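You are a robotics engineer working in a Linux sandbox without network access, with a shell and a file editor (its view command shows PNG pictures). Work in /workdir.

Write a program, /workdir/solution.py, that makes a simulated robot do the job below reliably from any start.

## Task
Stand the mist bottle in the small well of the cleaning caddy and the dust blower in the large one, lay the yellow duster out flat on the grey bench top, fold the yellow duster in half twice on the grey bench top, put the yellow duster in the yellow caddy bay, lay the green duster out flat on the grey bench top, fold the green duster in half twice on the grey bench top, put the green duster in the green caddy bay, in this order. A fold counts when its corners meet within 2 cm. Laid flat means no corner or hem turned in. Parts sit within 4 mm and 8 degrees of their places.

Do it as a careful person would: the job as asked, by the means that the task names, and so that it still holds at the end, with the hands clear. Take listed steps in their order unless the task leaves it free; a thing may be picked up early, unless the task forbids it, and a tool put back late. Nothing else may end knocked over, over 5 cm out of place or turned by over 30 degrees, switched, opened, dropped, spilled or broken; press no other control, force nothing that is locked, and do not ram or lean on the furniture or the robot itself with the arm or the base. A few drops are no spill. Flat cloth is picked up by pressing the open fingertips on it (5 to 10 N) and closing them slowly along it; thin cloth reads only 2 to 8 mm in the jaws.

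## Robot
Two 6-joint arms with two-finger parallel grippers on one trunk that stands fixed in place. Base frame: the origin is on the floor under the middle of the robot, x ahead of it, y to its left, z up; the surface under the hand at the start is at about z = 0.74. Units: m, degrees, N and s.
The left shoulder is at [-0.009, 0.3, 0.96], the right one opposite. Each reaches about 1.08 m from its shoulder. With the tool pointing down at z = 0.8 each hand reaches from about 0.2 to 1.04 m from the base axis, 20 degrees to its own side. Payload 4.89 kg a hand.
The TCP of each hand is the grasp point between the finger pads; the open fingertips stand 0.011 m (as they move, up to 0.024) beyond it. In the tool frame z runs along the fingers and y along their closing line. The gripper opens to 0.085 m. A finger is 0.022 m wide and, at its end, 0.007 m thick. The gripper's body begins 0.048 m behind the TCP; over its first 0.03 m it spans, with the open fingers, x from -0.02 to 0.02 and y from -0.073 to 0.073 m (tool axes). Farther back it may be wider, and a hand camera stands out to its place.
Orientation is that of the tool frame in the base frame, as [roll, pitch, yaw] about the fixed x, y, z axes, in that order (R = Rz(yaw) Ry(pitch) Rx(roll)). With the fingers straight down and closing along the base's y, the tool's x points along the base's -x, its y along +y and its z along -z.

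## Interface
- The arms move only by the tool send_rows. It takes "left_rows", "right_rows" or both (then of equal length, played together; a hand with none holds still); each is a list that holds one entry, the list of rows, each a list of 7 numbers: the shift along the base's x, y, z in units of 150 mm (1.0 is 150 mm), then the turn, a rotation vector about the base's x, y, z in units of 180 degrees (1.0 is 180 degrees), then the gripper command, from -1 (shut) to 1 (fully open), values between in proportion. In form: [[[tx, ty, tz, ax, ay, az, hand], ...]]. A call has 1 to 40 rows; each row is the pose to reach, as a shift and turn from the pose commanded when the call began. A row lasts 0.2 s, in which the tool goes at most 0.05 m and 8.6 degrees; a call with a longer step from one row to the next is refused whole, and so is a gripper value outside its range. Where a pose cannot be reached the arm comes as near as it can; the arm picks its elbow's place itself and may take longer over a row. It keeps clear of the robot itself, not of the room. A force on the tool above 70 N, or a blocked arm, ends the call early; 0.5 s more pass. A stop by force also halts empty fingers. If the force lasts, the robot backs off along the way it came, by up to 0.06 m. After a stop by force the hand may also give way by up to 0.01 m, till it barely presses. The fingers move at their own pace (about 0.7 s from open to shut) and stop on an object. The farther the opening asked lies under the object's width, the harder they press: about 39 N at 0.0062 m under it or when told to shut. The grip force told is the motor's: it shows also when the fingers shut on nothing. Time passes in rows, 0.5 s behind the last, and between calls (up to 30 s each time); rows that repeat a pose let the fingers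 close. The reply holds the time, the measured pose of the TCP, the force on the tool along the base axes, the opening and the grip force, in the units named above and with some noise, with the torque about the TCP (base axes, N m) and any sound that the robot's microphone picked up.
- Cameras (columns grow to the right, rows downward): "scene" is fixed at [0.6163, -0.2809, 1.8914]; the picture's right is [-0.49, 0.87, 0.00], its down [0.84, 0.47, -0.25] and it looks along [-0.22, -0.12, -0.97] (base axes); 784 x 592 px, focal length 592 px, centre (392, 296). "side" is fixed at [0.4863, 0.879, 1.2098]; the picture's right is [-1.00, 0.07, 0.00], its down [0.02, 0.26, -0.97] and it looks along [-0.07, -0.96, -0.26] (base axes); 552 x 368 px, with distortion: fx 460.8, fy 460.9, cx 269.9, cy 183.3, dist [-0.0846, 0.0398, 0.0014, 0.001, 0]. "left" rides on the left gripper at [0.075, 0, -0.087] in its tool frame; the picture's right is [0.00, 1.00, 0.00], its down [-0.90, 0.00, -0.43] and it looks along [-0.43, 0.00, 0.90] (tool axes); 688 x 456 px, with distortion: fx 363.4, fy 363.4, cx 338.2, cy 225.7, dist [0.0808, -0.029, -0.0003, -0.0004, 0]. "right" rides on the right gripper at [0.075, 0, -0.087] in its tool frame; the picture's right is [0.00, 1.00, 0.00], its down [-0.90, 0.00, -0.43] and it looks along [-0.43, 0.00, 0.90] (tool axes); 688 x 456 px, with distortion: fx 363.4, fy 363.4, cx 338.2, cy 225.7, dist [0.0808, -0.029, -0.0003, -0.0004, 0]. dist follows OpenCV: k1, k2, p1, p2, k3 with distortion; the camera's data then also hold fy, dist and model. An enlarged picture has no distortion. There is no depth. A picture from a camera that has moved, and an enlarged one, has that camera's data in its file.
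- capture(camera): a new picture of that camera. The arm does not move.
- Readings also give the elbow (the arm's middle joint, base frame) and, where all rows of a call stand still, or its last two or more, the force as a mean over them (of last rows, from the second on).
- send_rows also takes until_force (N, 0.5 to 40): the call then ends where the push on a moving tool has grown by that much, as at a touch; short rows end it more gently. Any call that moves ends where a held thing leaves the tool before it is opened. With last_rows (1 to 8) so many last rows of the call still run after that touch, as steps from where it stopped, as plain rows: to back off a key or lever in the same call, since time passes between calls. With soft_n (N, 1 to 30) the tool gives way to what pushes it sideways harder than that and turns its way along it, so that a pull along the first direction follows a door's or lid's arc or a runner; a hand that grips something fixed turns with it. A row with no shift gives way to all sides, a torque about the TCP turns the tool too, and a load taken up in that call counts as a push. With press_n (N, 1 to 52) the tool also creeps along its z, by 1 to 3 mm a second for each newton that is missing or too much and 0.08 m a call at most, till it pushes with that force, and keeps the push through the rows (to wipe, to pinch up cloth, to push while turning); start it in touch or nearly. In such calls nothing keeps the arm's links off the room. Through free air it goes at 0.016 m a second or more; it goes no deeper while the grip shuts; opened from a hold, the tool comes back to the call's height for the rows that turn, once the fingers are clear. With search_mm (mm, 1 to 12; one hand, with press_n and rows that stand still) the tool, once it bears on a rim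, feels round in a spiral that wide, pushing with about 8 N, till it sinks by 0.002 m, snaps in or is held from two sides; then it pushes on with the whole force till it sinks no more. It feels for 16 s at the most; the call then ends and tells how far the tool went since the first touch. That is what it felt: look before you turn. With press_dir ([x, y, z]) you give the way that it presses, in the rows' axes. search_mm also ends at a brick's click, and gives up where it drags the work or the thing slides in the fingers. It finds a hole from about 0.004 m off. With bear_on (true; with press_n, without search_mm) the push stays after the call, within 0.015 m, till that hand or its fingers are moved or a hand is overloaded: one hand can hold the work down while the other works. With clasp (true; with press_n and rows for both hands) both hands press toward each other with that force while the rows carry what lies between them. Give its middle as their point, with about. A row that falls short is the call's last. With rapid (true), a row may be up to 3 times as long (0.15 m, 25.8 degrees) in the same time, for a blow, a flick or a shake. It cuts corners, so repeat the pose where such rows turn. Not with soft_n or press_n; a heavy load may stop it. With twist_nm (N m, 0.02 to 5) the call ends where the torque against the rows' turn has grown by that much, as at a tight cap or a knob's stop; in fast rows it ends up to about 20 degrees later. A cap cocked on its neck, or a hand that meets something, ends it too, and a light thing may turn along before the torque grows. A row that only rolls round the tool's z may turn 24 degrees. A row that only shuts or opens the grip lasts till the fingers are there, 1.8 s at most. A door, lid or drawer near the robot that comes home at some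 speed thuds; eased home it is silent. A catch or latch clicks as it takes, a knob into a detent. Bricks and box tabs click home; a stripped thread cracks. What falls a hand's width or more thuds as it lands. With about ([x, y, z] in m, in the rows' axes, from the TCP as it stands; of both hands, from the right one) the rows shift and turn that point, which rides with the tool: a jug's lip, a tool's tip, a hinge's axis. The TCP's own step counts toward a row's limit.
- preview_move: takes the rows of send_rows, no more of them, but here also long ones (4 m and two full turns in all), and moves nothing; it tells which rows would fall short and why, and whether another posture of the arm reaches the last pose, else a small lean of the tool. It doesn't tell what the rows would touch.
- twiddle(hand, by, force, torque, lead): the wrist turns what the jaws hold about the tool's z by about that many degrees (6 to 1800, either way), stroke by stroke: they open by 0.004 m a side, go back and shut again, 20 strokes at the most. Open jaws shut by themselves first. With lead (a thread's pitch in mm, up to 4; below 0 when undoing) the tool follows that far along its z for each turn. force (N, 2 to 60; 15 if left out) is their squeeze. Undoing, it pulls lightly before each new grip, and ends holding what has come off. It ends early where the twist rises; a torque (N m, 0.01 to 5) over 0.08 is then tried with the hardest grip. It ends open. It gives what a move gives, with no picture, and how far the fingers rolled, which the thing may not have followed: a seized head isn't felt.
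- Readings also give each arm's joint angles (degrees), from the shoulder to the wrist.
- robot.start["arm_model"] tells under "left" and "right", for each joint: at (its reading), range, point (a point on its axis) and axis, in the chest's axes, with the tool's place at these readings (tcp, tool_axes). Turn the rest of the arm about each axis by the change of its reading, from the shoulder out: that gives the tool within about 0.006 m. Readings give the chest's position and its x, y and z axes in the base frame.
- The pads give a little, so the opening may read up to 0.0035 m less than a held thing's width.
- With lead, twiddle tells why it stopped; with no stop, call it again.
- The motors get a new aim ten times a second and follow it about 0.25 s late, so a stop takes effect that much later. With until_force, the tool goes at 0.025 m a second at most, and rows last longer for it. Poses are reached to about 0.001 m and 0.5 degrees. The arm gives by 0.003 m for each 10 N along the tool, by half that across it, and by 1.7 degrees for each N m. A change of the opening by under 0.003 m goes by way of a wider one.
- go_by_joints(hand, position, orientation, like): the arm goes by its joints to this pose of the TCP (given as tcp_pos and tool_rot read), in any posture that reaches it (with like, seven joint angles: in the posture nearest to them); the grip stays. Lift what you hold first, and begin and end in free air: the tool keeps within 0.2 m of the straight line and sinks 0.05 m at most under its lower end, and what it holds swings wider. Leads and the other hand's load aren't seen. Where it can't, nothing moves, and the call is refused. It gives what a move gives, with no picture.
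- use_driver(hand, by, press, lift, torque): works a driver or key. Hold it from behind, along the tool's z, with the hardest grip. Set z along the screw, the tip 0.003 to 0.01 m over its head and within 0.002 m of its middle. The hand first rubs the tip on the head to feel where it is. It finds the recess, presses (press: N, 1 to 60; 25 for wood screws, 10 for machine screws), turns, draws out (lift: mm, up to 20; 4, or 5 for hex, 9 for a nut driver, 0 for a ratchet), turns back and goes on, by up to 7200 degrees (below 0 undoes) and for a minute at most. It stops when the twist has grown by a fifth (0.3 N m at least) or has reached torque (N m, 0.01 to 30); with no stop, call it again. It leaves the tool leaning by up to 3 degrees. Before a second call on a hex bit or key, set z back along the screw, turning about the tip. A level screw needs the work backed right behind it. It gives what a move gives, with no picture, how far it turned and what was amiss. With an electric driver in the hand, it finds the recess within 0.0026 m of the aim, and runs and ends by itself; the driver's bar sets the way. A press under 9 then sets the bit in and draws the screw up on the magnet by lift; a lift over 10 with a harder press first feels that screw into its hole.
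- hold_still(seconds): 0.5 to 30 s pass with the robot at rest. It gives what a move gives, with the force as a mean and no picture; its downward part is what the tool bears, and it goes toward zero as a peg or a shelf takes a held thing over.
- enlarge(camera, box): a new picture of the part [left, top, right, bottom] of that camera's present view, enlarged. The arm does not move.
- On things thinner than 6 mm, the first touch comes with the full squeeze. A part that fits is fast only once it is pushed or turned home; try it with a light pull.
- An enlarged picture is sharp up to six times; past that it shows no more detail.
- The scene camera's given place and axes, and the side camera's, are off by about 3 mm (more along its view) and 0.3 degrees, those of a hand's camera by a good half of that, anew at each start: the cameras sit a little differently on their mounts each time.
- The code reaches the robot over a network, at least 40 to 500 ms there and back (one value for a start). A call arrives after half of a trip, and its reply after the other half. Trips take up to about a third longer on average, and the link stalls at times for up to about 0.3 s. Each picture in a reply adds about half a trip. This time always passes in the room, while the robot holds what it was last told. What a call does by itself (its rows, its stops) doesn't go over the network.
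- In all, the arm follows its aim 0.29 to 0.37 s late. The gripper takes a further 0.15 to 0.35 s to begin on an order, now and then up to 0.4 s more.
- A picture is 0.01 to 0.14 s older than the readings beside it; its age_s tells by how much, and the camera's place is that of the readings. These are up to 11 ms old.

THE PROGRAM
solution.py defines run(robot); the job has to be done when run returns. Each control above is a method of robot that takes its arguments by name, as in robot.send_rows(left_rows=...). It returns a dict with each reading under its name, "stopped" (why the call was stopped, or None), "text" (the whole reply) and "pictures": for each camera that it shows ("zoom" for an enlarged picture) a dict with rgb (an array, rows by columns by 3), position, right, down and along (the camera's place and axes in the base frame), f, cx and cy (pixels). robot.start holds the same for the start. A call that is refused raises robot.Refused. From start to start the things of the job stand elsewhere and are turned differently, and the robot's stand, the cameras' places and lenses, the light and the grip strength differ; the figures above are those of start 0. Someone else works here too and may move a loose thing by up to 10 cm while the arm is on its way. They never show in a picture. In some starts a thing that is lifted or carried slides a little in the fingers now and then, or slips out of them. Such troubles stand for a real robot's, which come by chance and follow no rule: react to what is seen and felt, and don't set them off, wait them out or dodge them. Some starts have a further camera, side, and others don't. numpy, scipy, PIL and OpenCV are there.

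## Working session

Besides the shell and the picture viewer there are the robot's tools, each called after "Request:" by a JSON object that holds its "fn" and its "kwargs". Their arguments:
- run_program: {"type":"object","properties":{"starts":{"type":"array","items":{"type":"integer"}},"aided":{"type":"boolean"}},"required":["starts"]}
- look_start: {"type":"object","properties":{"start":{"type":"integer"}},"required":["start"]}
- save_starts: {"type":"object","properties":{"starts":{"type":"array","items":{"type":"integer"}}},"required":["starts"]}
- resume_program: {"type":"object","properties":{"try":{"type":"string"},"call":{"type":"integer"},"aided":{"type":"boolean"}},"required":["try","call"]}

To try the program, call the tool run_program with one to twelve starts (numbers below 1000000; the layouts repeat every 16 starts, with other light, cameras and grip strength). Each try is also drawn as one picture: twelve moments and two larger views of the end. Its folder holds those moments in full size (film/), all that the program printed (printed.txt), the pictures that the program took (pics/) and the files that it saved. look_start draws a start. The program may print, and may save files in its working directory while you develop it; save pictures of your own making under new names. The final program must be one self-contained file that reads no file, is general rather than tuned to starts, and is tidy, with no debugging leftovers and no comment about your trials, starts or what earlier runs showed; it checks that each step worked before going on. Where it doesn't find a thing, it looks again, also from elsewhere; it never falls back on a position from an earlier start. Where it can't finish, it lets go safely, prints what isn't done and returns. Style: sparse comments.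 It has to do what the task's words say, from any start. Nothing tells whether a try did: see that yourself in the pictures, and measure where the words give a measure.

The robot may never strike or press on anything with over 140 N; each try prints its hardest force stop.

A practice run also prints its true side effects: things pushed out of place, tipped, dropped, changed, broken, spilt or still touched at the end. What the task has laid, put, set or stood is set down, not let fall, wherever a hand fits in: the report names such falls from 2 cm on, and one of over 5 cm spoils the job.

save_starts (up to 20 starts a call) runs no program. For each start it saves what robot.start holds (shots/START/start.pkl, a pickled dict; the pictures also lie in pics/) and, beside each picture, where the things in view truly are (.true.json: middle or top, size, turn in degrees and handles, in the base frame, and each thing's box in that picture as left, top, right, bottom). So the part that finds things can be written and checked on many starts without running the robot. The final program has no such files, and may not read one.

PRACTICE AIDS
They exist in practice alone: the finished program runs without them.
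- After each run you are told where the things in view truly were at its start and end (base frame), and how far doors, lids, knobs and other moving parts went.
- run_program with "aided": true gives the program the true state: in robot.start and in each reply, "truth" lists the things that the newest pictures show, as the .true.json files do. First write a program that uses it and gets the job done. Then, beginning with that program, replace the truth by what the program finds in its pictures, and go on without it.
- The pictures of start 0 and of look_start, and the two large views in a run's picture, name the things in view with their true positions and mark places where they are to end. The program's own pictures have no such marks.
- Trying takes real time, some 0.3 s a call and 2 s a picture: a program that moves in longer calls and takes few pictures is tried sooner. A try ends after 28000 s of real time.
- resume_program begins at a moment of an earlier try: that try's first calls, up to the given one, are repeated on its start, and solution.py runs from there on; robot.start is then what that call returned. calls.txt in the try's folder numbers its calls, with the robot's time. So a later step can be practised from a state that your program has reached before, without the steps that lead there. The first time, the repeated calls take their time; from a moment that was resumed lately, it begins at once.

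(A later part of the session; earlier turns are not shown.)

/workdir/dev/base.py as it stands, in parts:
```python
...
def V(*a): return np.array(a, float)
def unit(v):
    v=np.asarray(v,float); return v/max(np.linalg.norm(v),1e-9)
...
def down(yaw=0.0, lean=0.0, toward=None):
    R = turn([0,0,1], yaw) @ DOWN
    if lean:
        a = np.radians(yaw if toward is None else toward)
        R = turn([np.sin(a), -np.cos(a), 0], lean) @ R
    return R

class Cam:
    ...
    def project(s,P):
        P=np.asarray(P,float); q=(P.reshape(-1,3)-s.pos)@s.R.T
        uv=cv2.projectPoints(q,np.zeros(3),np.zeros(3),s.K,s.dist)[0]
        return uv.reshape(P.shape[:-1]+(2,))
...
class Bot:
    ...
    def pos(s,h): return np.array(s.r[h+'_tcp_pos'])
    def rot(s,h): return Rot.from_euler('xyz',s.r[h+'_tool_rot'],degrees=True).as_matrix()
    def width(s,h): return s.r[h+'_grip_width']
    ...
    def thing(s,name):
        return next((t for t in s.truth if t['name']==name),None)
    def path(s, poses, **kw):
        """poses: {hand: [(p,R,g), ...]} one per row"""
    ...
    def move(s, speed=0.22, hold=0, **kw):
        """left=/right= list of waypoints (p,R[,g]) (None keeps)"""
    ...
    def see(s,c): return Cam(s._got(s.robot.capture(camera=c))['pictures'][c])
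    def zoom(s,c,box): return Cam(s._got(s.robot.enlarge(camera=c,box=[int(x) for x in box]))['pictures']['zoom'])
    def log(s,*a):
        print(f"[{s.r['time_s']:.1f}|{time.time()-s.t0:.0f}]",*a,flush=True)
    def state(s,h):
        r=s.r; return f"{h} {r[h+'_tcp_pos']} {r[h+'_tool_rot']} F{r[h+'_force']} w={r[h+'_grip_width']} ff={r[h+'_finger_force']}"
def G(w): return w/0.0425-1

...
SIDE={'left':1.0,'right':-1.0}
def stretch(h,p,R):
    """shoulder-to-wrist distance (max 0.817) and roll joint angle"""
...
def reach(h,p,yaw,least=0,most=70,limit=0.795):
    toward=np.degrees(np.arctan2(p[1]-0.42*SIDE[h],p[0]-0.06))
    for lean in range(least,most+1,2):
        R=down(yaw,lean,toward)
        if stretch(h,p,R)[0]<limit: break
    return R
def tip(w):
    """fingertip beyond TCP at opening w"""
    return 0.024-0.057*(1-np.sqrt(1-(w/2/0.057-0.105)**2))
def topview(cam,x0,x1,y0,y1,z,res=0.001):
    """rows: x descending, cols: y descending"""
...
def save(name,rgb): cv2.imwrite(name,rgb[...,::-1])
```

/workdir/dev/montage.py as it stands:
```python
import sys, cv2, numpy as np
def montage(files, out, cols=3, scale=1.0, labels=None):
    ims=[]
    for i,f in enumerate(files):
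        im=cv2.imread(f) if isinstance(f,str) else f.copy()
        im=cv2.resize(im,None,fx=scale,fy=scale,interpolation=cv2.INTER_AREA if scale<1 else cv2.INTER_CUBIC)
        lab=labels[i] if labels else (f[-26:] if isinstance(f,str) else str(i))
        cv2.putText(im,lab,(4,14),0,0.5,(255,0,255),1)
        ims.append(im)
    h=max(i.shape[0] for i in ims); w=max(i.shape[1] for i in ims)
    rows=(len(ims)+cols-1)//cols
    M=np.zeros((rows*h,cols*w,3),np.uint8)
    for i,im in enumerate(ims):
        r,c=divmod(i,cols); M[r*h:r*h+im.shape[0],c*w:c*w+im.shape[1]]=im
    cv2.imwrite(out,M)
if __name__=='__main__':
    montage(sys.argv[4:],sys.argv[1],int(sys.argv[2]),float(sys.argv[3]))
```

View /tmp/m.png

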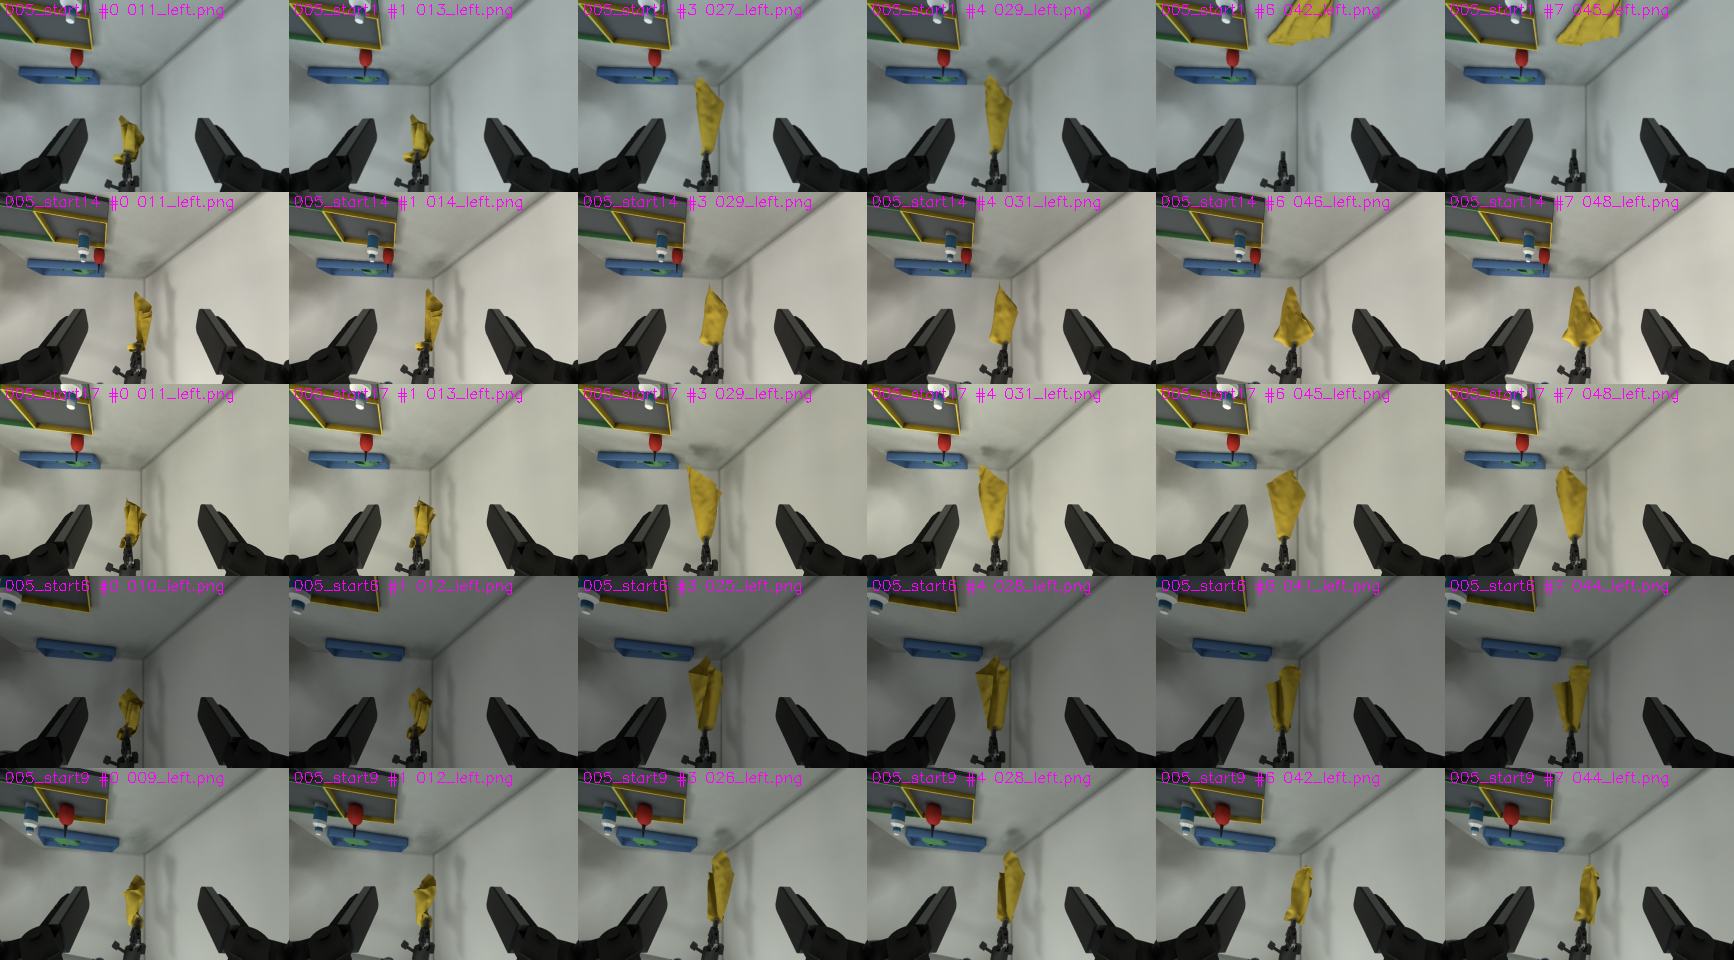

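```bash
cd /workdir; python3 dev/montage.py /tmp/m.png 2 1.4 runs/005_start17/top2.png runs/005_start1/top1.png runs/005_start6/top2.png runs/005_start6/top1.png; grep -h -E "pinch|area" runs/005_start{1,17,9}/log.txt | cut -c1-130
```

```text
[15.3|45|c4] pinch right [0.359, -0.6873, 0.774] [-179.7, 0.1, 179.9] F[-0.3, 0.0, 10.4] w=0.0082 ff=17.1
[35.9|128|c13] area 0.022506 [ 0.735 -0.015  0.745] [ 6.90039400e-01  7.23771805e-01 -1.61235199e-13]
[51.5|169|c16] pinch right [0.7474, -0.0001, 0.7678] [179.9, -0.1, 136.7] F[0.0, 0.0, 4.6] w=0.0056 ff=4.1
[69.5|223|c25] area 0.037615 [ 0.769 -0.176  0.745] [-2.58566695e-01  9.65993408e-01 -2.29557386e-12]
[84.1|263|c28] pinch right [0.7634, -0.1589, 0.767] [-179.7, 0.0, -165.4] F[-0.2, 0.3, 4.7] w=0.0051 ff=3.6
[101.8|283|c37] area 0.037465 [ 0.722 -0.194  0.745] [ 3.60666847e-01  9.32694712e-01 -2.01039210e-12]
[13.7|45|c5] pinch right [0.3609, -0.6872, 0.7731] [-180.0, 0.5, 179.8] F[0.4, -1.0, 8.1] w=0.0057 ff=27.8
[35.2|137|c14] area 0.020224 [ 0.786 -0.044  0.745] [ 4.75657629e-01  8.79630502e-01 -7.16216708e-13]
[49.4|179|c18] pinch right [0.7954, -0.0265, 0.7672] [-180.0, -0.1, 151.3] F[-1.8, -0.4, 6.1] w=0.0047 ff=6.2
[68.5|242|c27] area 0.036795 [ 0.708 -0.155  0.745] [ 5.21471319e-02  9.98639413e-01 -1.18312445e-12]
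[79.4|268|c31] pinch right [0.7109, -0.1333, 0.7662] [-179.9, -0.1, 177.0] F[-0.5, -1.4, 6.9] w=0.0037 ff=43.6
[97.3|322|c40] area 0.053916 [ 0.752 -0.184  0.745] [-6.14267781e-02  9.98111592e-01 -1.43142386e-12]
[13.4|38|c4] pinch right [0.6469, -0.5948, 0.7729] [179.8, -0.2, -179.8] F[-0.9, -0.1, 7.5] w=0.0095 ff=25.2
[30.6|120|c13] area 0.024518 [ 0.87  -0.046  0.745] [-3.85632557e-01  9.22652443e-01 -1.71423314e-12]
[40.7|145|c16] pinch right [0.8633, -0.0272, 0.7661] [179.8, 0.3, -157.2] F[1.3, 0.1, 8.0] w=0.0036 ff=4.3
[58.9|197|c25] area 0.035284 [ 0.85  -0.137  0.745] [-2.71718525e-01  9.62376768e-01 -1.88981263e-12]
[69.4|228|c28] pinch right [0.8449, -0.1178, 0.767] [179.9, 0.3, -164.2] F[0.6, 0.6, 6.7] w=0.0063 ff=8.4
[89.1|290|c37] area 0.021483 [ 0.883 -0.087  0.745] [-1.84269537e-01  9.82875749e-01 -2.45212212e-12]
```

View /tmp/m.png

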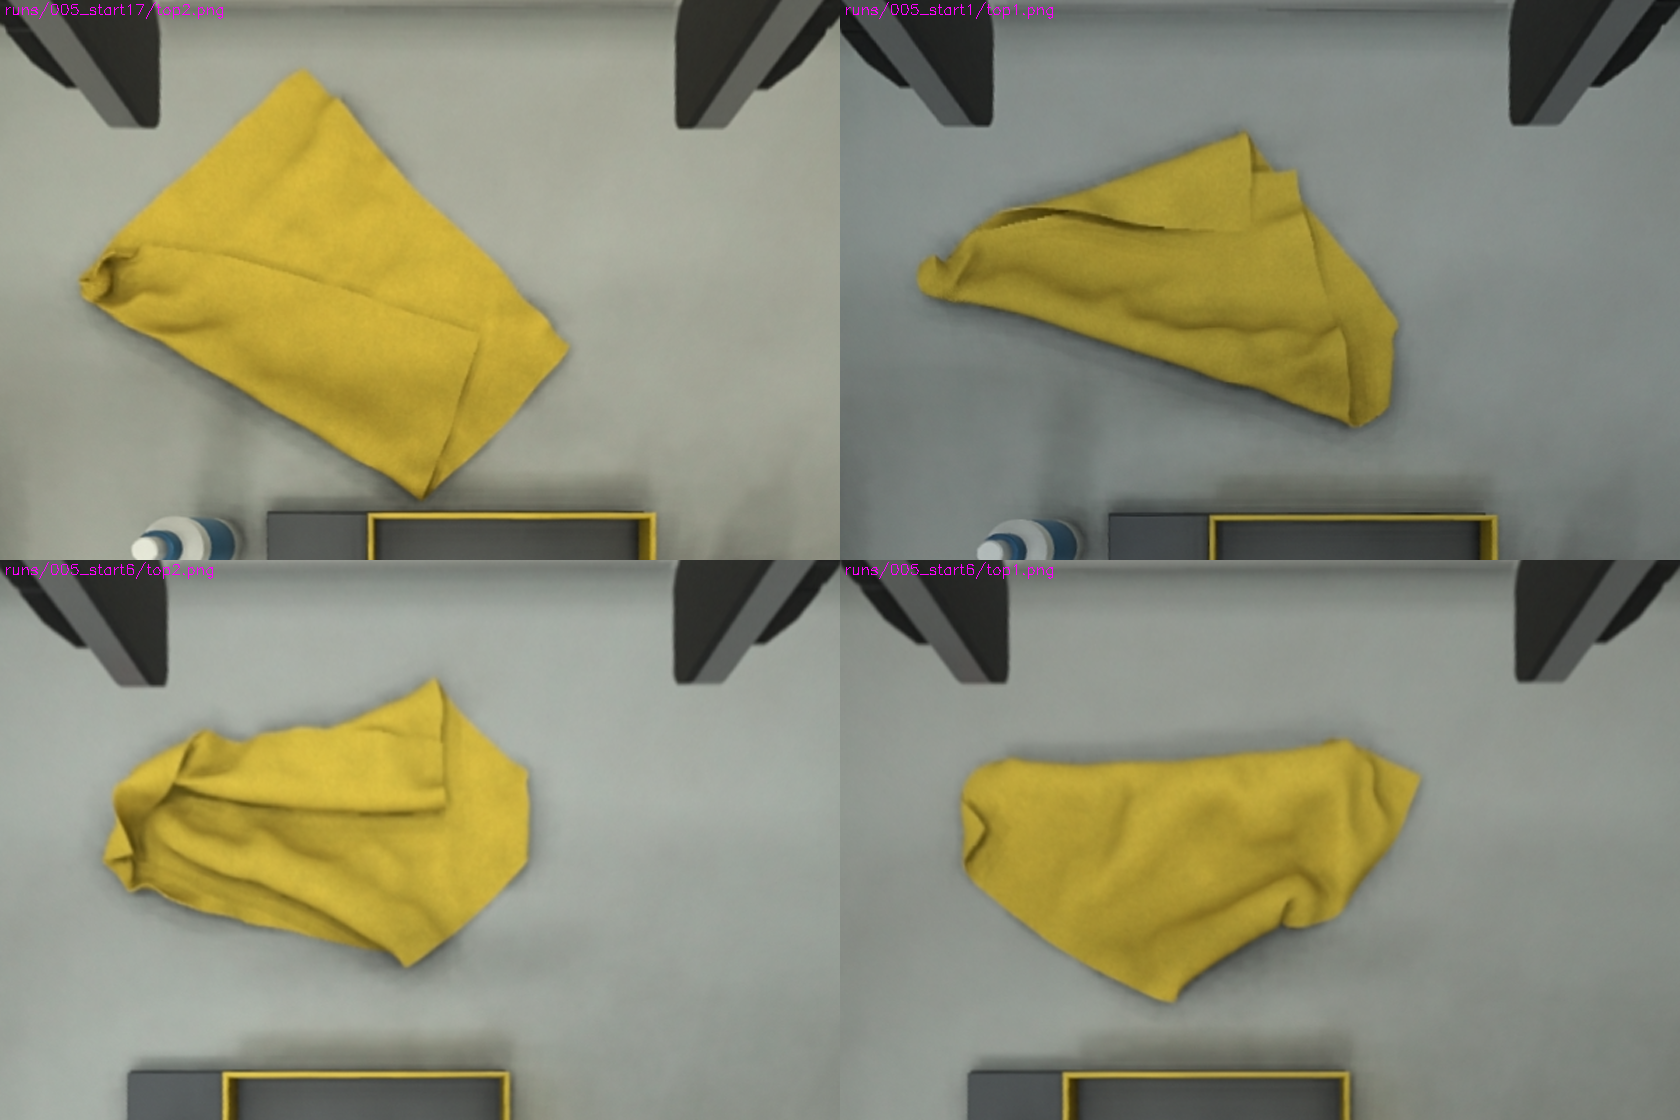

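```bash
cd /workdir; cat >> dev/base.py <<'E'

KNOWN=('time_s','left_','right_','chest','left joints allow','right joints allow')
def _got(s,r):
    s.calls+=1
    if 'truth' in r: s.truth=r['truth']
    if 'left_tcp_pos' in r:
        s.r=r
        for l in r['text'].split('\n'):
            if not l.startswith(KNOWN) and 'as much as was asked' not in l and l.strip(): s.log('   note:',l[:220])
    return r
Bot._got=_got
def zoom_at(b,c,cam,p,half):
    """enlarge round world point p, half-size in m"""
    u=cam.project(p); r=half*cam.K[0,0]/((p-cam.pos)@cam.R[2])
    H,W=cam.rgb.shape[:2]; rx=r*W/H
    x0=np.clip(u[0]-rx,0,max(0,W-2*rx)); y0=np.clip(u[1]-r,0,max(0,H-2*r))
    return b.zoom(c,[x0,y0,min(W,x0+2*rx),min(H,y0+2*r)])
def ang(d): return np.degrees(np.arctan2(d[1],d[0]))
def near_yaw(a,c=0): return (a-c+90)%180-90+c
def pinch(b,spec,w=0.05,press=7,floor=0.7425):
    """spec: {hand:(xy,closing direction)}"""
    W={}
    for h,(p,d) in spec.items():
        p=V(p[0],p[1],floor+tip(w)); R=reach(h,p,near_yaw(ang(d)-90))
        t=V(p[0],p[1],floor)-R[:,2]*tip(w)+V(0,0,0.011*abs(R[2,0]))
        W[h]=(t,R)
    b.move(**{h:[(t+V(0,0,0.06),R,G(w)),(t+V(0,0,0.012),R)] for h,(t,R) in W.items()})
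    b.move(**{h:[(t,R)] for h,(t,R) in W.items()},speed=0.03)
    b.path({h:[(b.pos(h),b.rot(h),G(w))]*2 for h in W},press_n=press)
    for h in W: b.log('pressed',b.state(h))
    b.path({h:[(b.pos(h),b.rot(h),-1)] for h in W},press_n=press)
    for h in W: b.log('pinched',b.state(h))
def view(b,name,c=(0.8,-0.05),h='right',half=0.2):
    v=V(c[0]-0.08,c[1],1.08)
    b.move(**{h:[(v,reach(h,v,0),1)]},hold=1)
    cam=b.see(h); z=zoom_at(b,h,cam,V(c[0],c[1],0.742),half)
    im,P=topview(z,c[0]-0.2,c[0]+0.2,c[1]-0.27,c[1]+0.27,0.742,0.0008); save(name+'.png',im)
    t=b.thing('yellow duster'); b.log(name,t and (t['corners'],t['top_z']))
    return cam
E
cat > solution.py <<'E'
import sys; sys.path.insert(0,'/workdir/dev')
from base import *
def run(robot):
    b=Bot(robot)
    cam=b.see('right')
    zoom_at(b,'right',cam,V(0.794,0.13,0.745),0.05); zoom_at(b,'right',cam,V(0.75,-0.15,0.745),0.05)
    B=V(0.948,0.004,0); C=V(0.749,-0.186,0); e=unit(B-C); n=V(-e[1],e[0],0)
    b.move(left=[(V(.7,.25,1.0),down(0)),(V(.85,.1,0.9),reach('left',V(.85,.1,0.9),0))],right=[(V(.74,-.17,0.9),down(0))])
    pinch(b,{'left':(B-e*0.032+n*0.013,e),'right':(C+e*0.032+n*0.013,e)})
    b.see('right'); b.see('left')
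    L,Rr=b.pos('left'),b.pos('right')
    b.move(left=[(L+V(0,0,.03),None)],right=[(Rr+V(0,0,.03),None)],speed=0.1)
    b.log(b.state('left'),b.state('right'))
    b.path({h:[(b.pos(h),b.rot(h),G(0.0032)),(b.pos(h),b.rot(h),-1)] for h in ('left','right')})
    b.log(b.state('left'),b.state('right'))
    def both(x,z,y=-0.05,d=0.21):
        return {h:(V(x,y+SIDE[h]*d/2,z),reach(h,V(x,y+SIDE[h]*d/2,z),0)) for h in SIDE}
    b.move(**both(0.8,1.08),speed=0.15); b.log(b.state('left'),b.state('right'))
    b.see('side'); b.see('right'); b.see('scene')
    for d in (0.22,0.23):
        b.move(**both(0.8,1.08,d=d),hold=3); b.log(d,b.r['left_mean force'],b.r['right_mean force'])
    b.move(**both(0.94,1.05,d=0.22))
    b.move(**both(0.94,1.02,d=0.22))
    b.move(**both(0.70,0.78,d=0.22),speed=0.15)
    b.move(**both(0.67,0.768,d=0.22),speed=0.1)
    b.see('right'); b.see('left')
    b.path({h:[(b.pos(h),b.rot(h),-1)]*2 for h in SIDE},press_n=3)
    b.path({h:[(b.pos(h),b.rot(h),G(0.05))] for h in SIDE},press_n=3)
    b.log(b.state('left'),b.state('right'))
    b.move(**{h:[(b.pos(h)+V(0,0,.08),None)] for h in SIDE})
    b.move(left=[(V(.6,.3,1.05),down(0))])
    view(b,'a')
E
tail -1 runs/005_start17/calls.txt
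```

```text
40 97.4 s capture
```

Request:
{"fn": "resume_program", "kwargs": {"try": "005_start17", "call": 40, "aided": true}}

```text
start 17: the program ran to its end; ended at 135 s after 31 calls; force stops 0; side effects: none; picture: runs/006_start17/film.png
truly, at the start (base frame, m): mist bottle middle [0.609, 0.066, 0.796], turned -149.0 degrees; dust blower middle [0.565, -0.307, 0.799], turned -22.0 degrees; yellow duster middle [0.36, -0.687, 0.765]; grey bench top top [0.598, -0.177, 0.74], turned -90.0 degrees; yellow caddy bay top [0.535, -0.142, 0.744], turned -90.0 degrees; green duster middle [0.517, -0.659, 0.762]; green caddy bay top [0.342, -0.142, 0.744], turned -90.0 degrees; cloth tub middle [0.446, -0.666, 0.765], turned -80.0 degrees; cleaning caddy middle [0.438, -0.105, 0.753], turned -90.0 degrees
truly, at the end (base frame, m): mist bottle middle [0.609, 0.066, 0.796], turned -149.0 degrees; dust blower middle [0.565, -0.307, 0.799], turned -22.0 degrees; yellow duster middle [0.761, -0.141, 0.75]; grey bench top top [0.598, -0.177, 0.74], turned -90.0 degrees; yellow caddy bay top [0.535, -0.142, 0.744], turned -90.0 degrees; green duster middle [0.516, -0.66, 0.761]; green caddy bay top [0.342, -0.142, 0.744], turned -90.0 degrees; teal t-shirt middle [0.557, 0.375, 0.774]; wash basket middle [0.46, 0.382, 0.775], turned -90.0 degrees; teal t-shirt middle [0.363, 0.39, 0.774]; cleaning caddy middle [0.438, -0.105, 0.753], turned -90.0 degrees
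```

```bash
cd /workdir; d=$(ls -d runs/* | tail -1); echo $d; cut -c1-250 $d/log.txt; ls $d/pics/*.png | wc -l; python3 dev/montage.py /tmp/m.png 4 0.65 $(ls $d/pics/*.png | tail -11) $d/a.png
```

```text
runs/006_start17
[102.9|14|c7] pressed left [0.9115, -0.0067, 0.766] [175.3, 13.5, 133.2] F[-1.8, 0.6, 5.7] w=0.0503 ff=1.3
[102.9|14|c7] pressed right [0.7627, -0.153, 0.7624] [179.9, 0.1, 133.7] F[-1.2, 0.1, 6.4] w=0.0501 ff=0.6
[108.7|31|c8] pinched left [0.9108, -0.0082, 0.7669] [175.3, 13.4, 133.2] F[-2.1, -2.8, 7.0] w=0.0021 ff=44.4
[108.7|31|c8] pinched right [0.7644, -0.1527, 0.7659] [179.5, 0.1, 133.7] F[2.4, 1.8, 7.6] w=0.0027 ff=10.6
[110.2|38|c11] left [0.9104, -0.0074, 0.7901] [175.6, 13.2, 133.2] F[-3.2, -2.0, 1.0] w=0.0021 ff=43.2 right [0.7642, -0.1521, 0.7903] [179.6, 0.1, 133.7] F[3.4, 2.8, 0.3] w=0.0027 ff=11.5
[111.7|41|c12]    note: stopped in row 2 (left hand): the held thing left the tool; the commanded pose is now the measured one
[111.7|41|c12] left [0.9116, -0.0062, 0.791] [175.6, 13.2, 133.3] F[0.3, 0.9, 0.2] w=0.0 ff=35.6 right [0.7635, -0.1527, 0.7904] [179.6, 0.1, 133.7] F[-0.1, 0.6, 0.0] w=0.0026 ff=43.3
[114.7|49|c13] left [0.8003, 0.0542, 1.0796] [-179.1, 1.9, -179.9] F[0.1, 0.5, 0.6] w=0.0 ff=35.5 right [0.7996, -0.1542, 1.0801] [179.8, 0.1, -180.0] F[0.2, 0.9, 0.7] w=0.0026 ff=43.7
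[116.8|58|c17] 0.22 [-0.05, 0.09, 0.25] [-0.11, -0.22, -0.2]
[118.4|62|c18] 0.23 [-0.2, -0.08, -0.22] [0.12, 0.04, -0.45]
[128.7|96|c26] left [0.6701, 0.0603, 0.761] [-179.9, -0.1, 179.9] F[-1.0, -0.6, 3.3] w=0.0505 ff=0.2 right [0.6697, -0.1605, 0.7691] [-180.0, 0.2, -180.0] F[-1.2, 0.3, 0.2] w=0.0499 ff=0.1
[134.6|105|c31] a ([[0.632, -0.192, 0.745], [0.82, -0.228, 0.744], [0.886, -0.099, 0.747], [0.649, -0.118, 0.755]], 0.775)
13
```

View /tmp/m.png

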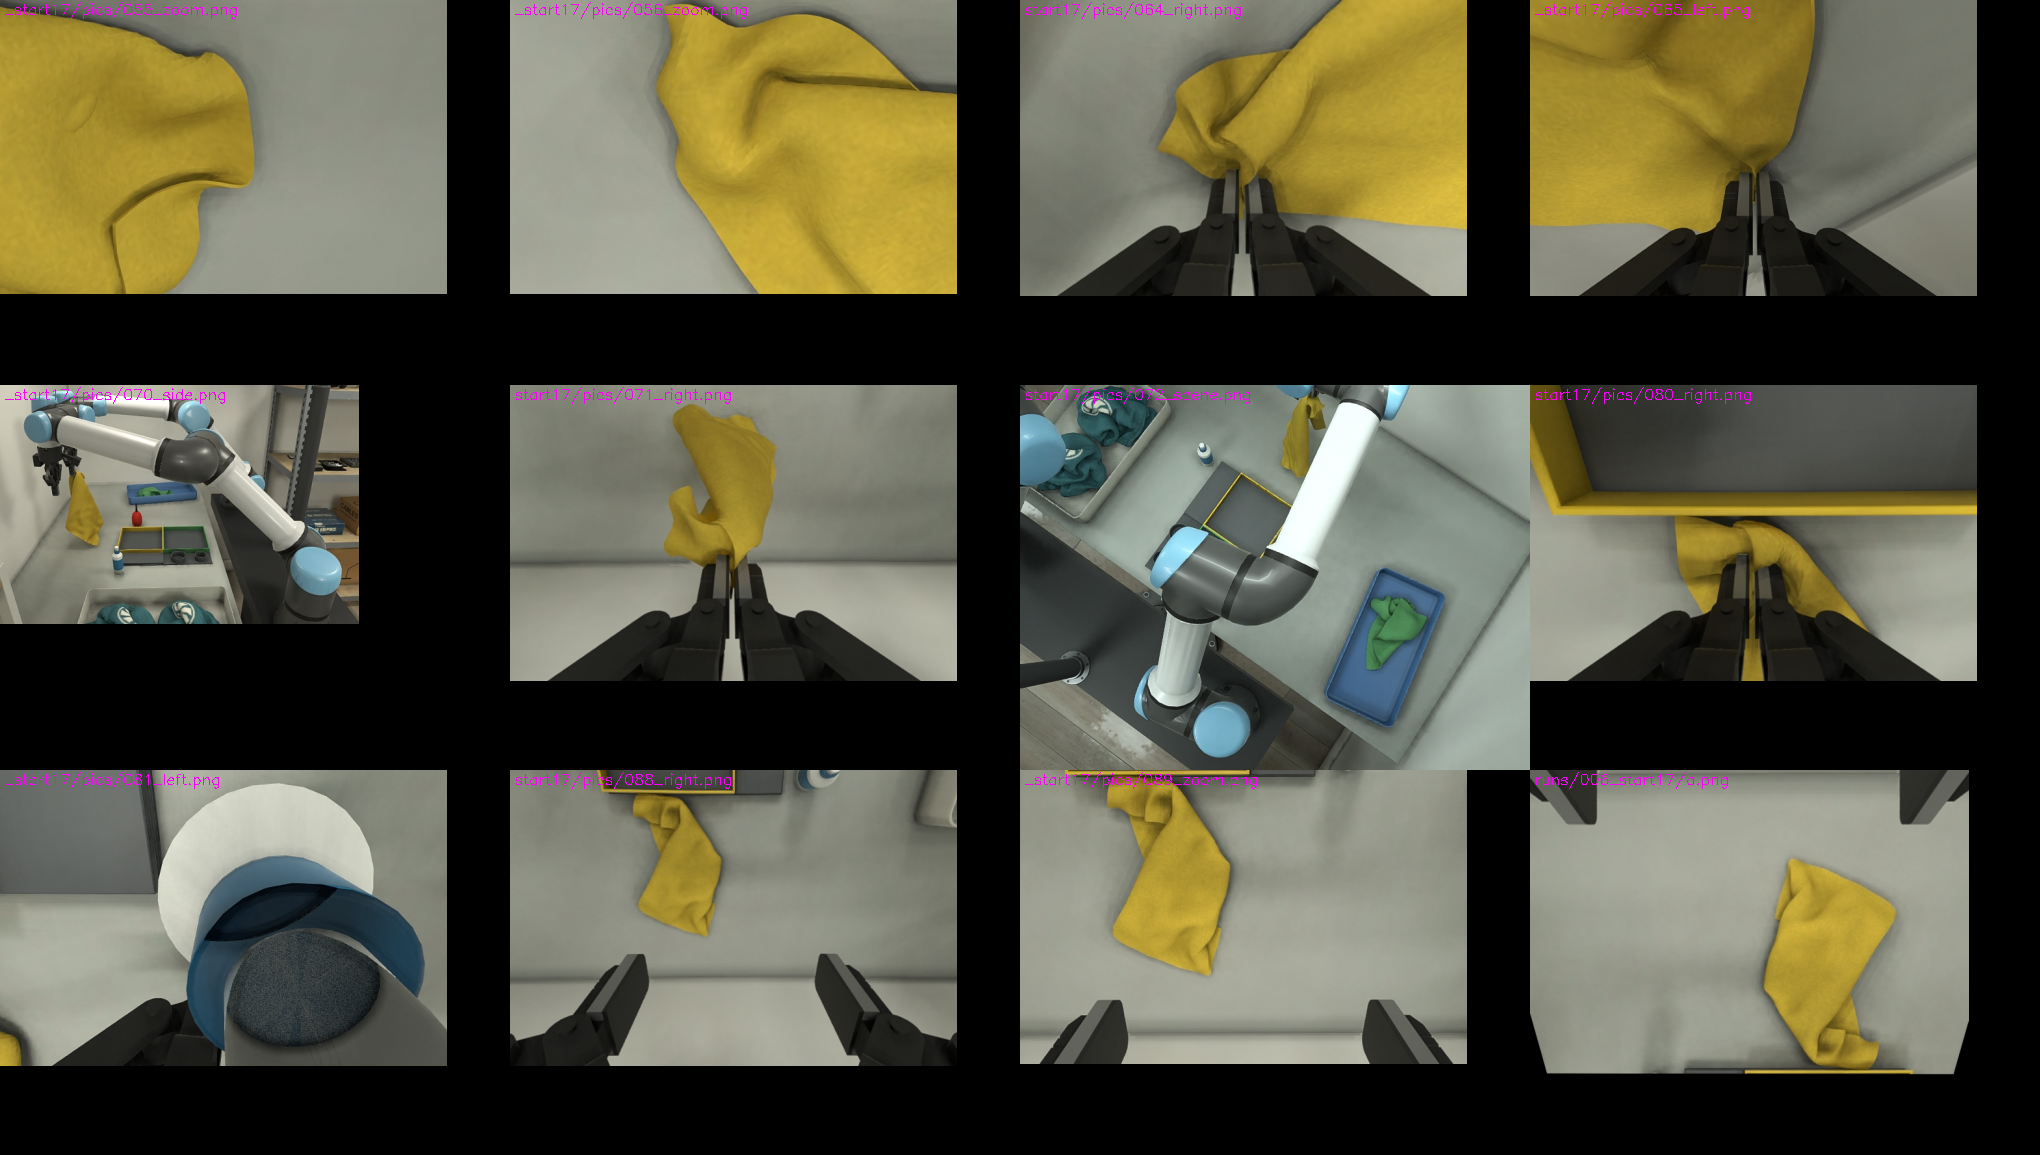

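```bash
cd /workdir; d=runs/006_start17; ls $d/pics/*.png | head -3; cat > dev/top.py <<'E'
import sys,json; sys.path.insert(0,'/workdir/dev')
from base import *
def load(f):
    d=json.load(open(f[:-4]+'.json')); d['rgb']=cv2.imread(f)[...,::-1].copy(); return Cam(d)
def grid(cam,c,half=(0.2,0.27),res=0.0006):
    im,P=topview(cam,c[0]-half[0],c[0]+half[0],c[1]-half[1],c[1]+half[1],0.743,res); im=im.copy()
    for x in np.arange(0,1.2,0.05):
        r=int((c[0]+half[0]-x)/res); cv2.line(im,(0,r),(14,r),(255,0,0),1); cv2.putText(im,f'{x:.2f}',(16,r+4),0,0.4,(255,0,0))
        for y in np.arange(-1,1,0.05):
            q=int((c[1]+half[1]-y)/res); cv2.circle(im,(q,r),1,(255,0,0),-1)
            if abs(x)<1e-6: cv2.putText(im,f'{y:.2f}',(q-14,12),0,0.4,(255,0,0))
    return im
if __name__=='__main__':
    save('/tmp/m.png',grid(load(sys.argv[1]),(float(sys.argv[2]),float(sys.argv[3]))))
E
python3 dev/top.py $(ls $d/pics/*right.png | head -1) 0.8 -0.03
```

```text
runs/006_start17/pics/053_right.png
runs/006_start17/pics/054_right.png
runs/006_start17/pics/055_zoom.png
```

View /tmp/m.png

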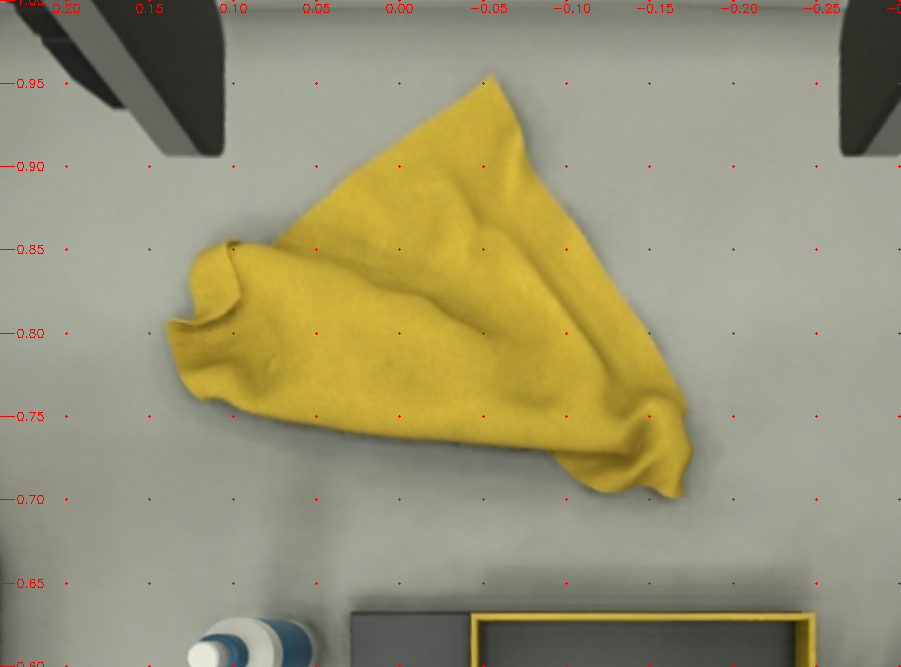

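```bash
cd /workdir; cat >> dev/base.py <<'E'

def pinch(b,spec,w=0.05,press=7,floor=0.7425,n=4,anchor=1.0):
    """spec: {hand:(xy,direction toward the finger that stays)}"""
    W={}
    for h,(p,d) in spec.items():
        p=V(p[0],p[1],floor+tip(w)); R=reach(h,p,near_yaw(ang(d)-90))
        t=V(p[0],p[1],floor)-R[:,2]*tip(w)+V(0,0,0.011*abs(R[2,0]))
        W[h]=(t,R)
    b.move(**{h:[(t+V(0,0,0.06),R,G(w)),(t+V(0,0,0.008),R)] for h,(t,R) in W.items()})
    b.path({h:[(t,R,G(w))]*3 for h,(t,R) in W.items()},press_n=press)
    for h in W: b.log('pressed',b.state(h))
    b.path({h:[(b.pos(h)+unit(spec[h][1])*anchor*w/2*i/n,b.rot(h),G(w*(1-i/n))) for i in range(1,n+1)] for h in W},press_n=press)
    for h in W: b.log('pinched',b.state(h))
def tighten(b,hs):
    hs=[h for h in hs if b.r[h+'_finger_force']<25]
    if hs:
        b.path({h:[(b.pos(h),b.rot(h),G(max(0.0002,b.width(h)-0.002))),(b.pos(h),b.rot(h),-1)] for h in hs})
        for h in hs: b.log('tightened',b.state(h))
E
cat > solution.py <<'E'
import sys; sys.path.insert(0,'/workdir/dev')
from base import *
def run(robot):
    b=Bot(robot)
    B=V(0.955,-0.055,0); C=V(0.70,-0.168,0); e=unit(B-C); n=V(-e[1],e[0],0)
    b.move(left=[(V(.7,.25,1.0),down(0)),(V(.85,.1,0.9),reach('left',V(.85,.1,0.9),0))],right=[(V(.74,-.17,0.9),down(0))])
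    pinch(b,{'left':(B-e*0.032+n*0.013,-e),'right':(C+e*0.032+n*0.013,e)})
    b.see('right'); b.see('left')
    L,Rr=b.pos('left'),b.pos('right')
    b.move(left=[(L+V(0,0,.03),None)],right=[(Rr+V(0,0,.03),None)],speed=0.1)
    b.log(b.state('left'),b.state('right'))
    tighten(b,SIDE)
    def both(x,z,y=-0.12,d=0.17):
        return {h:(V(x,y+SIDE[h]*d/2,z),reach(h,V(x,y+SIDE[h]*d/2,z),0)) for h in SIDE}
    b.move(**both(0.8,1.08),speed=0.15); b.log(b.state('left'),b.state('right'))
    b.see('side'); b.see('right'); b.see('scene')
    for d in (0.18,0.19,0.2,0.21,0.22,0.23):
        b.move(**both(0.8,1.08,d=d),hold=3); b.log(d,b.r['left_mean force'],b.r['right_mean force'])
        if abs(b.r['left_mean force'][1])>1: break
    b.see('right'); b.see('scene')
    b.move(**both(0.94,1.05,d=d))
    b.move(**both(0.94,1.02,d=d))
    b.move(**both(0.70,0.78,d=d),speed=0.15)
    b.move(**both(0.67,0.768,d=d),speed=0.1)
    b.see('right'); b.see('left')
    b.path({h:[(b.pos(h),b.rot(h),-1)]*2 for h in SIDE},press_n=3)
    b.path({h:[(b.pos(h)+V(0,SIDE[h]*0.025*i/4,0),b.rot(h),G(0.05*i/4)) for i in range(1,5)] for h in SIDE},press_n=3)
    b.log(b.state('left'),b.state('right'))
    b.move(**{h:[(b.pos(h)+V(0,0,.08),None)] for h in SIDE})
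    b.move(left=[(V(.6,.3,1.05),down(0))])
    view(b,'a',(0.8,-0.12))
E
```

```text
(no output)
```

Request:
{"fn": "resume_program", "kwargs": {"try": "005_start17", "call": 40, "aided": true}}

```text
start 17: the program ran to its end; ended at 146 s after 33 calls; force stops 0; side effects: none; picture: runs/007_start17/film.png
truly, at the start (base frame, m): mist bottle middle [0.609, 0.066, 0.796], turned -149.0 degrees; dust blower middle [0.565, -0.307, 0.799], turned -22.0 degrees; yellow duster middle [0.36, -0.687, 0.765]; grey bench top top [0.598, -0.177, 0.74], turned -90.0 degrees; yellow caddy bay top [0.535, -0.142, 0.744], turned -90.0 degrees; green duster middle [0.517, -0.659, 0.762]; green caddy bay top [0.342, -0.142, 0.744], turned -90.0 degrees; cloth tub middle [0.446, -0.666, 0.765], turned -80.0 degrees; cleaning caddy middle [0.438, -0.105, 0.753], turned -90.0 degrees
truly, at the end (base frame, m): mist bottle middle [0.609, 0.066, 0.796], turned -149.0 degrees; dust blower middle [0.565, -0.307, 0.799], turned -22.0 degrees; yellow duster middle [0.769, -0.225, 0.751]; grey bench top top [0.598, -0.177, 0.74], turned -90.0 degrees; yellow caddy bay top [0.535, -0.142, 0.744], turned -90.0 degrees; green duster middle [0.516, -0.66, 0.761]; green caddy bay top [0.342, -0.142, 0.744], turned -90.0 degrees; teal t-shirt middle [0.557, 0.375, 0.774]; wash basket middle [0.46, 0.382, 0.775], turned -90.0 degrees; teal t-shirt middle [0.363, 0.39, 0.774]; cleaning caddy middle [0.438, -0.105, 0.753], turned -90.0 degrees
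```

```bash
cd /workdir; d=$(ls -d runs/* | tail -1); echo $d; cut -c1-250 $d/log.txt; python3 dev/montage.py /tmp/m.png 4 0.6 $(ls $d/pics/*.png | tail -11 | head -9) $d/a.png
```

```text
runs/007_start17
[101.6|10|c3] pressed left [0.9135, -0.0533, 0.7657] [166.3, 17.7, 111.7] F[-0.3, -0.9, 5.4] w=0.0514 ff=0.4
[101.6|10|c3] pressed right [0.7238, -0.1424, 0.7619] [179.8, -0.1, 113.8] F[-0.6, 0.4, 12.0] w=0.0509 ff=2.8
[103.2|15|c4] pinched left [0.8935, -0.0625, 0.767] [165.6, 17.5, 111.6] F[1.1, 1.2, 8.5] w=0.0002 ff=34.2
[103.2|15|c4] pinched right [0.7468, -0.1324, 0.7656] [179.7, 0.1, 113.9] F[1.2, -0.2, 9.8] w=0.0043 ff=10.9
[104.8|21|c7] left [0.892, -0.063, 0.79] [166.0, 17.3, 111.7] F[-1.3, -0.6, 0.1] w=0.0002 ff=34.0 right [0.7457, -0.133, 0.7898] [-180.0, 0.0, 113.9] F[0.2, -0.2, -0.1] w=0.0035 ff=7.0
[115.7|42|c8] tightened right [0.7457, -0.133, 0.7899] [-180.0, 0.0, 113.9] F[0.3, 0.8, 0.4] w=0.0035 ff=7.1
[118.7|51|c9] left [0.8005, -0.0358, 1.0812] [-174.5, 8.8, -179.3] F[0.4, -0.2, 0.5] w=0.0002 ff=33.9 right [0.8, -0.2038, 1.0802] [180.0, 0.3, 179.9] F[0.0, -0.3, -0.2] w=0.0029 ff=5.7
[120.7|60|c13] 0.18 [-0.02, 0.12, 0.18] [-0.01, 0.0, -0.3]
[122.3|63|c14] 0.19 [-0.06, 0.06, -0.07] [0.08, -0.06, -0.18]
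[123.9|67|c15] 0.2 [-0.19, 0.06, -0.09] [-0.03, -0.13, -0.09]
[125.5|70|c16] 0.21 [-0.01, 0.08, 0.07] [0.1, -0.05, -0.19]
[127.1|74|c17] 0.22 [-0.18, -0.07, -0.04] [-0.13, -0.36, -0.51]
[128.7|77|c18] 0.23 [0.03, 0.29, 0.02] [-0.12, -0.04, -0.13]
[139.6|114|c28] left [0.6686, 0.0198, 0.7616] [-179.8, 0.1, 180.0] F[-0.4, -0.1, 0.3] w=0.0501 ff=0.1 right [0.6696, -0.2602, 0.7681] [179.8, -0.4, 179.8] F[-0.5, 0.6, 0.7] w=0.0499 ff=0.1
[145.8|123|c33] a ([[0.638, -0.268, 0.749], [0.839, -0.313, 0.753], [0.891, -0.167, 0.743], [0.698, -0.177, 0.749]], 0.78)
```

View /tmp/m.png

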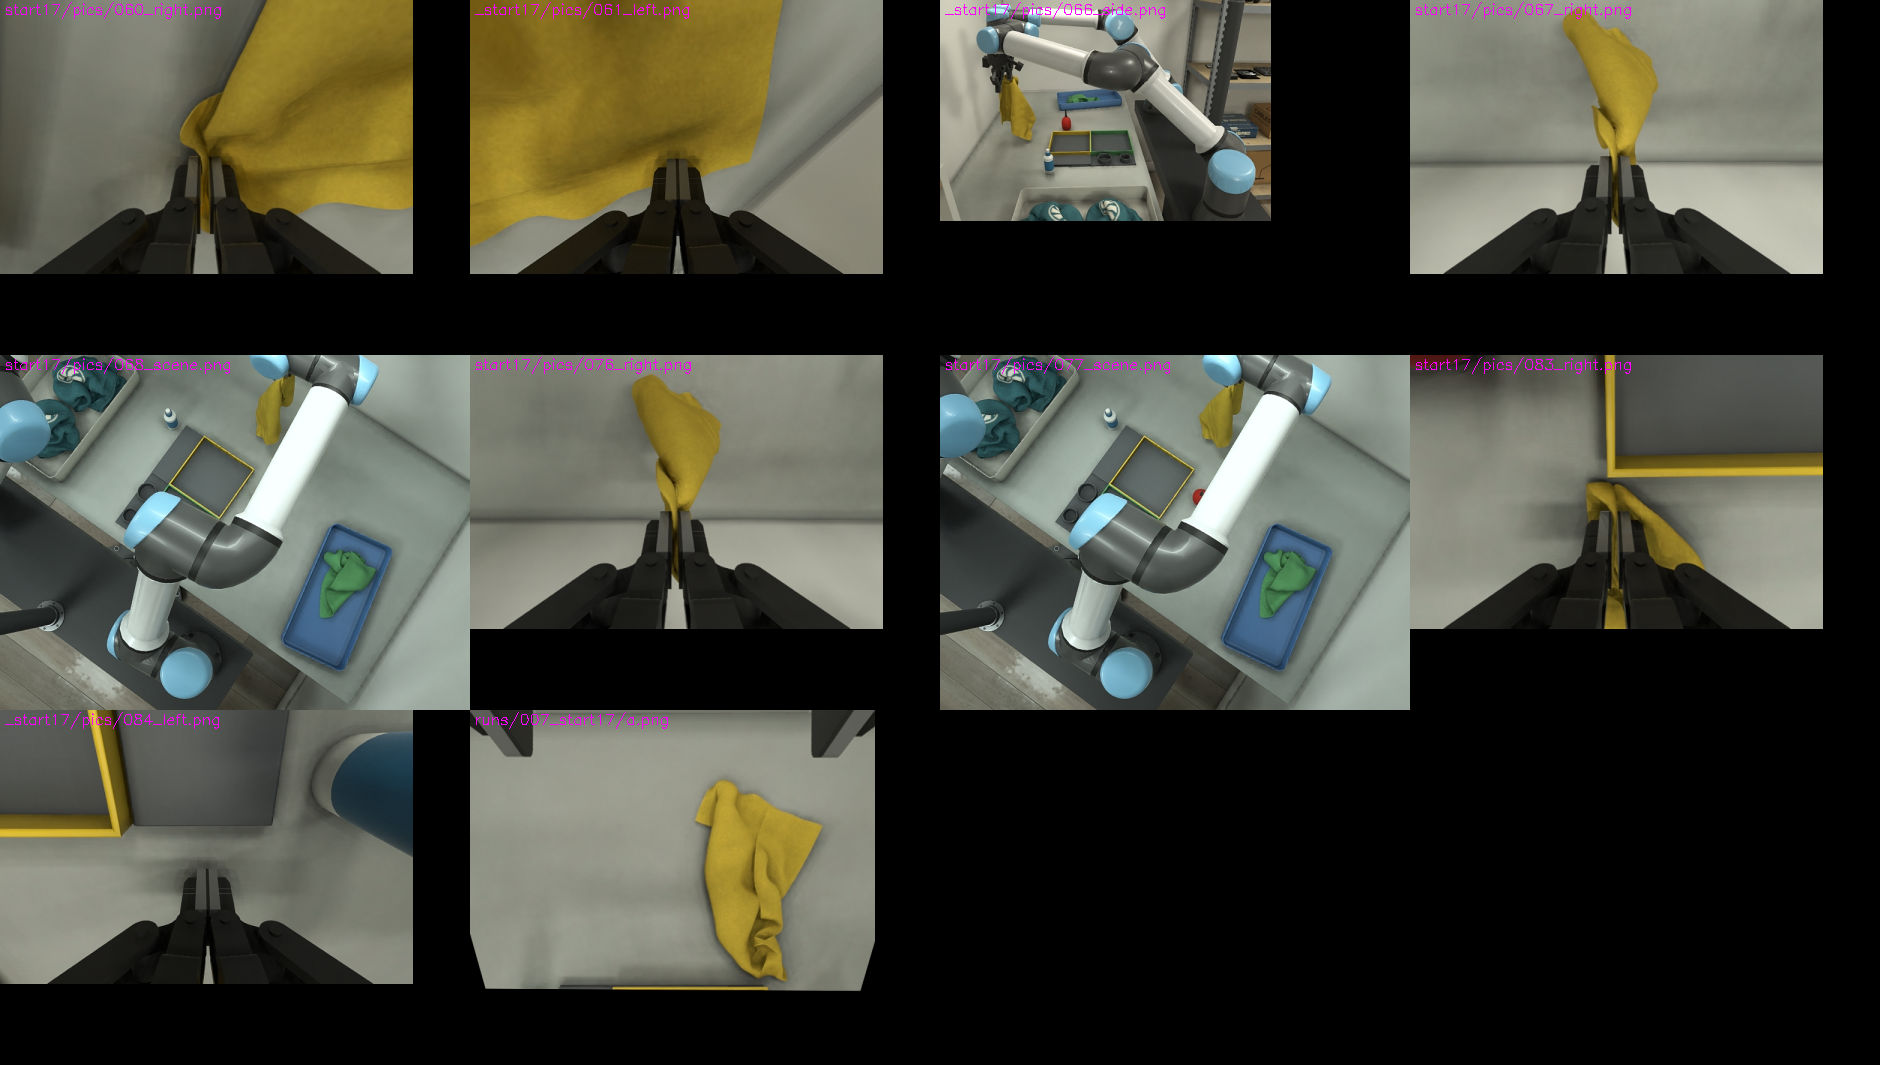

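```bash
cd /workdir; cat >> dev/base.py <<'E'

def level_reach(h,p,yaw,limit=0.805):
    best=None
    for lean in sorted(range(-40,41,2),key=abs):
        R=down(yaw,lean); s=stretch(h,p,R)[0]
        if s<limit: return R
        if best is None or s<best[0]: best=(s,R)
    return best[1]
def pinch(b,spec,w=0.05,press=7,floor=0.7425,n=10,anchor=1.0,regrip=True):
    """spec: {hand:(xy,direction toward the finger that stays)}"""
    W={}
    for h,(p,d) in spec.items():
        p=V(p[0],p[1],floor+tip(w)); R=level_reach(h,p,near_yaw(ang(d)-90))
        t=V(p[0],p[1],floor)-R[:,2]*tip(w)+V(0,0,0.011*abs(R[2,0]))
        W[h]=(t,R)
    b.move(**{h:[(t+V(0,0,0.06),R,G(w)),(t+V(0,0,0.008),R)] for h,(t,R) in W.items()})
    b.path({h:[(t,R,G(w))]*3 for h,(t,R) in W.items()},press_n=press)
    for h in W: b.log('pressed',b.state(h))
    b.path({h:[(b.pos(h)+unit(spec[h][1])*anchor*w/2*i/n,b.rot(h),G(w*(1-i/n))) for i in range(1,n+1)] for h in W},press_n=press)
    for h in W: b.log('pinched',b.state(h))
    hs=[h for h in W if b.r[h+'_finger_force']<25]
    if hs and regrip:
        b.path({h:[(b.pos(h),b.rot(h),G(max(0.0032,b.width(h)+0.0005))),(b.pos(h),b.rot(h),-1)] for h in hs})
        for h in hs: b.log('tightened',b.state(h))
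E
sed -i '/tighten(b,SIDE)/d' solution.py
```

```text
(no output)
```

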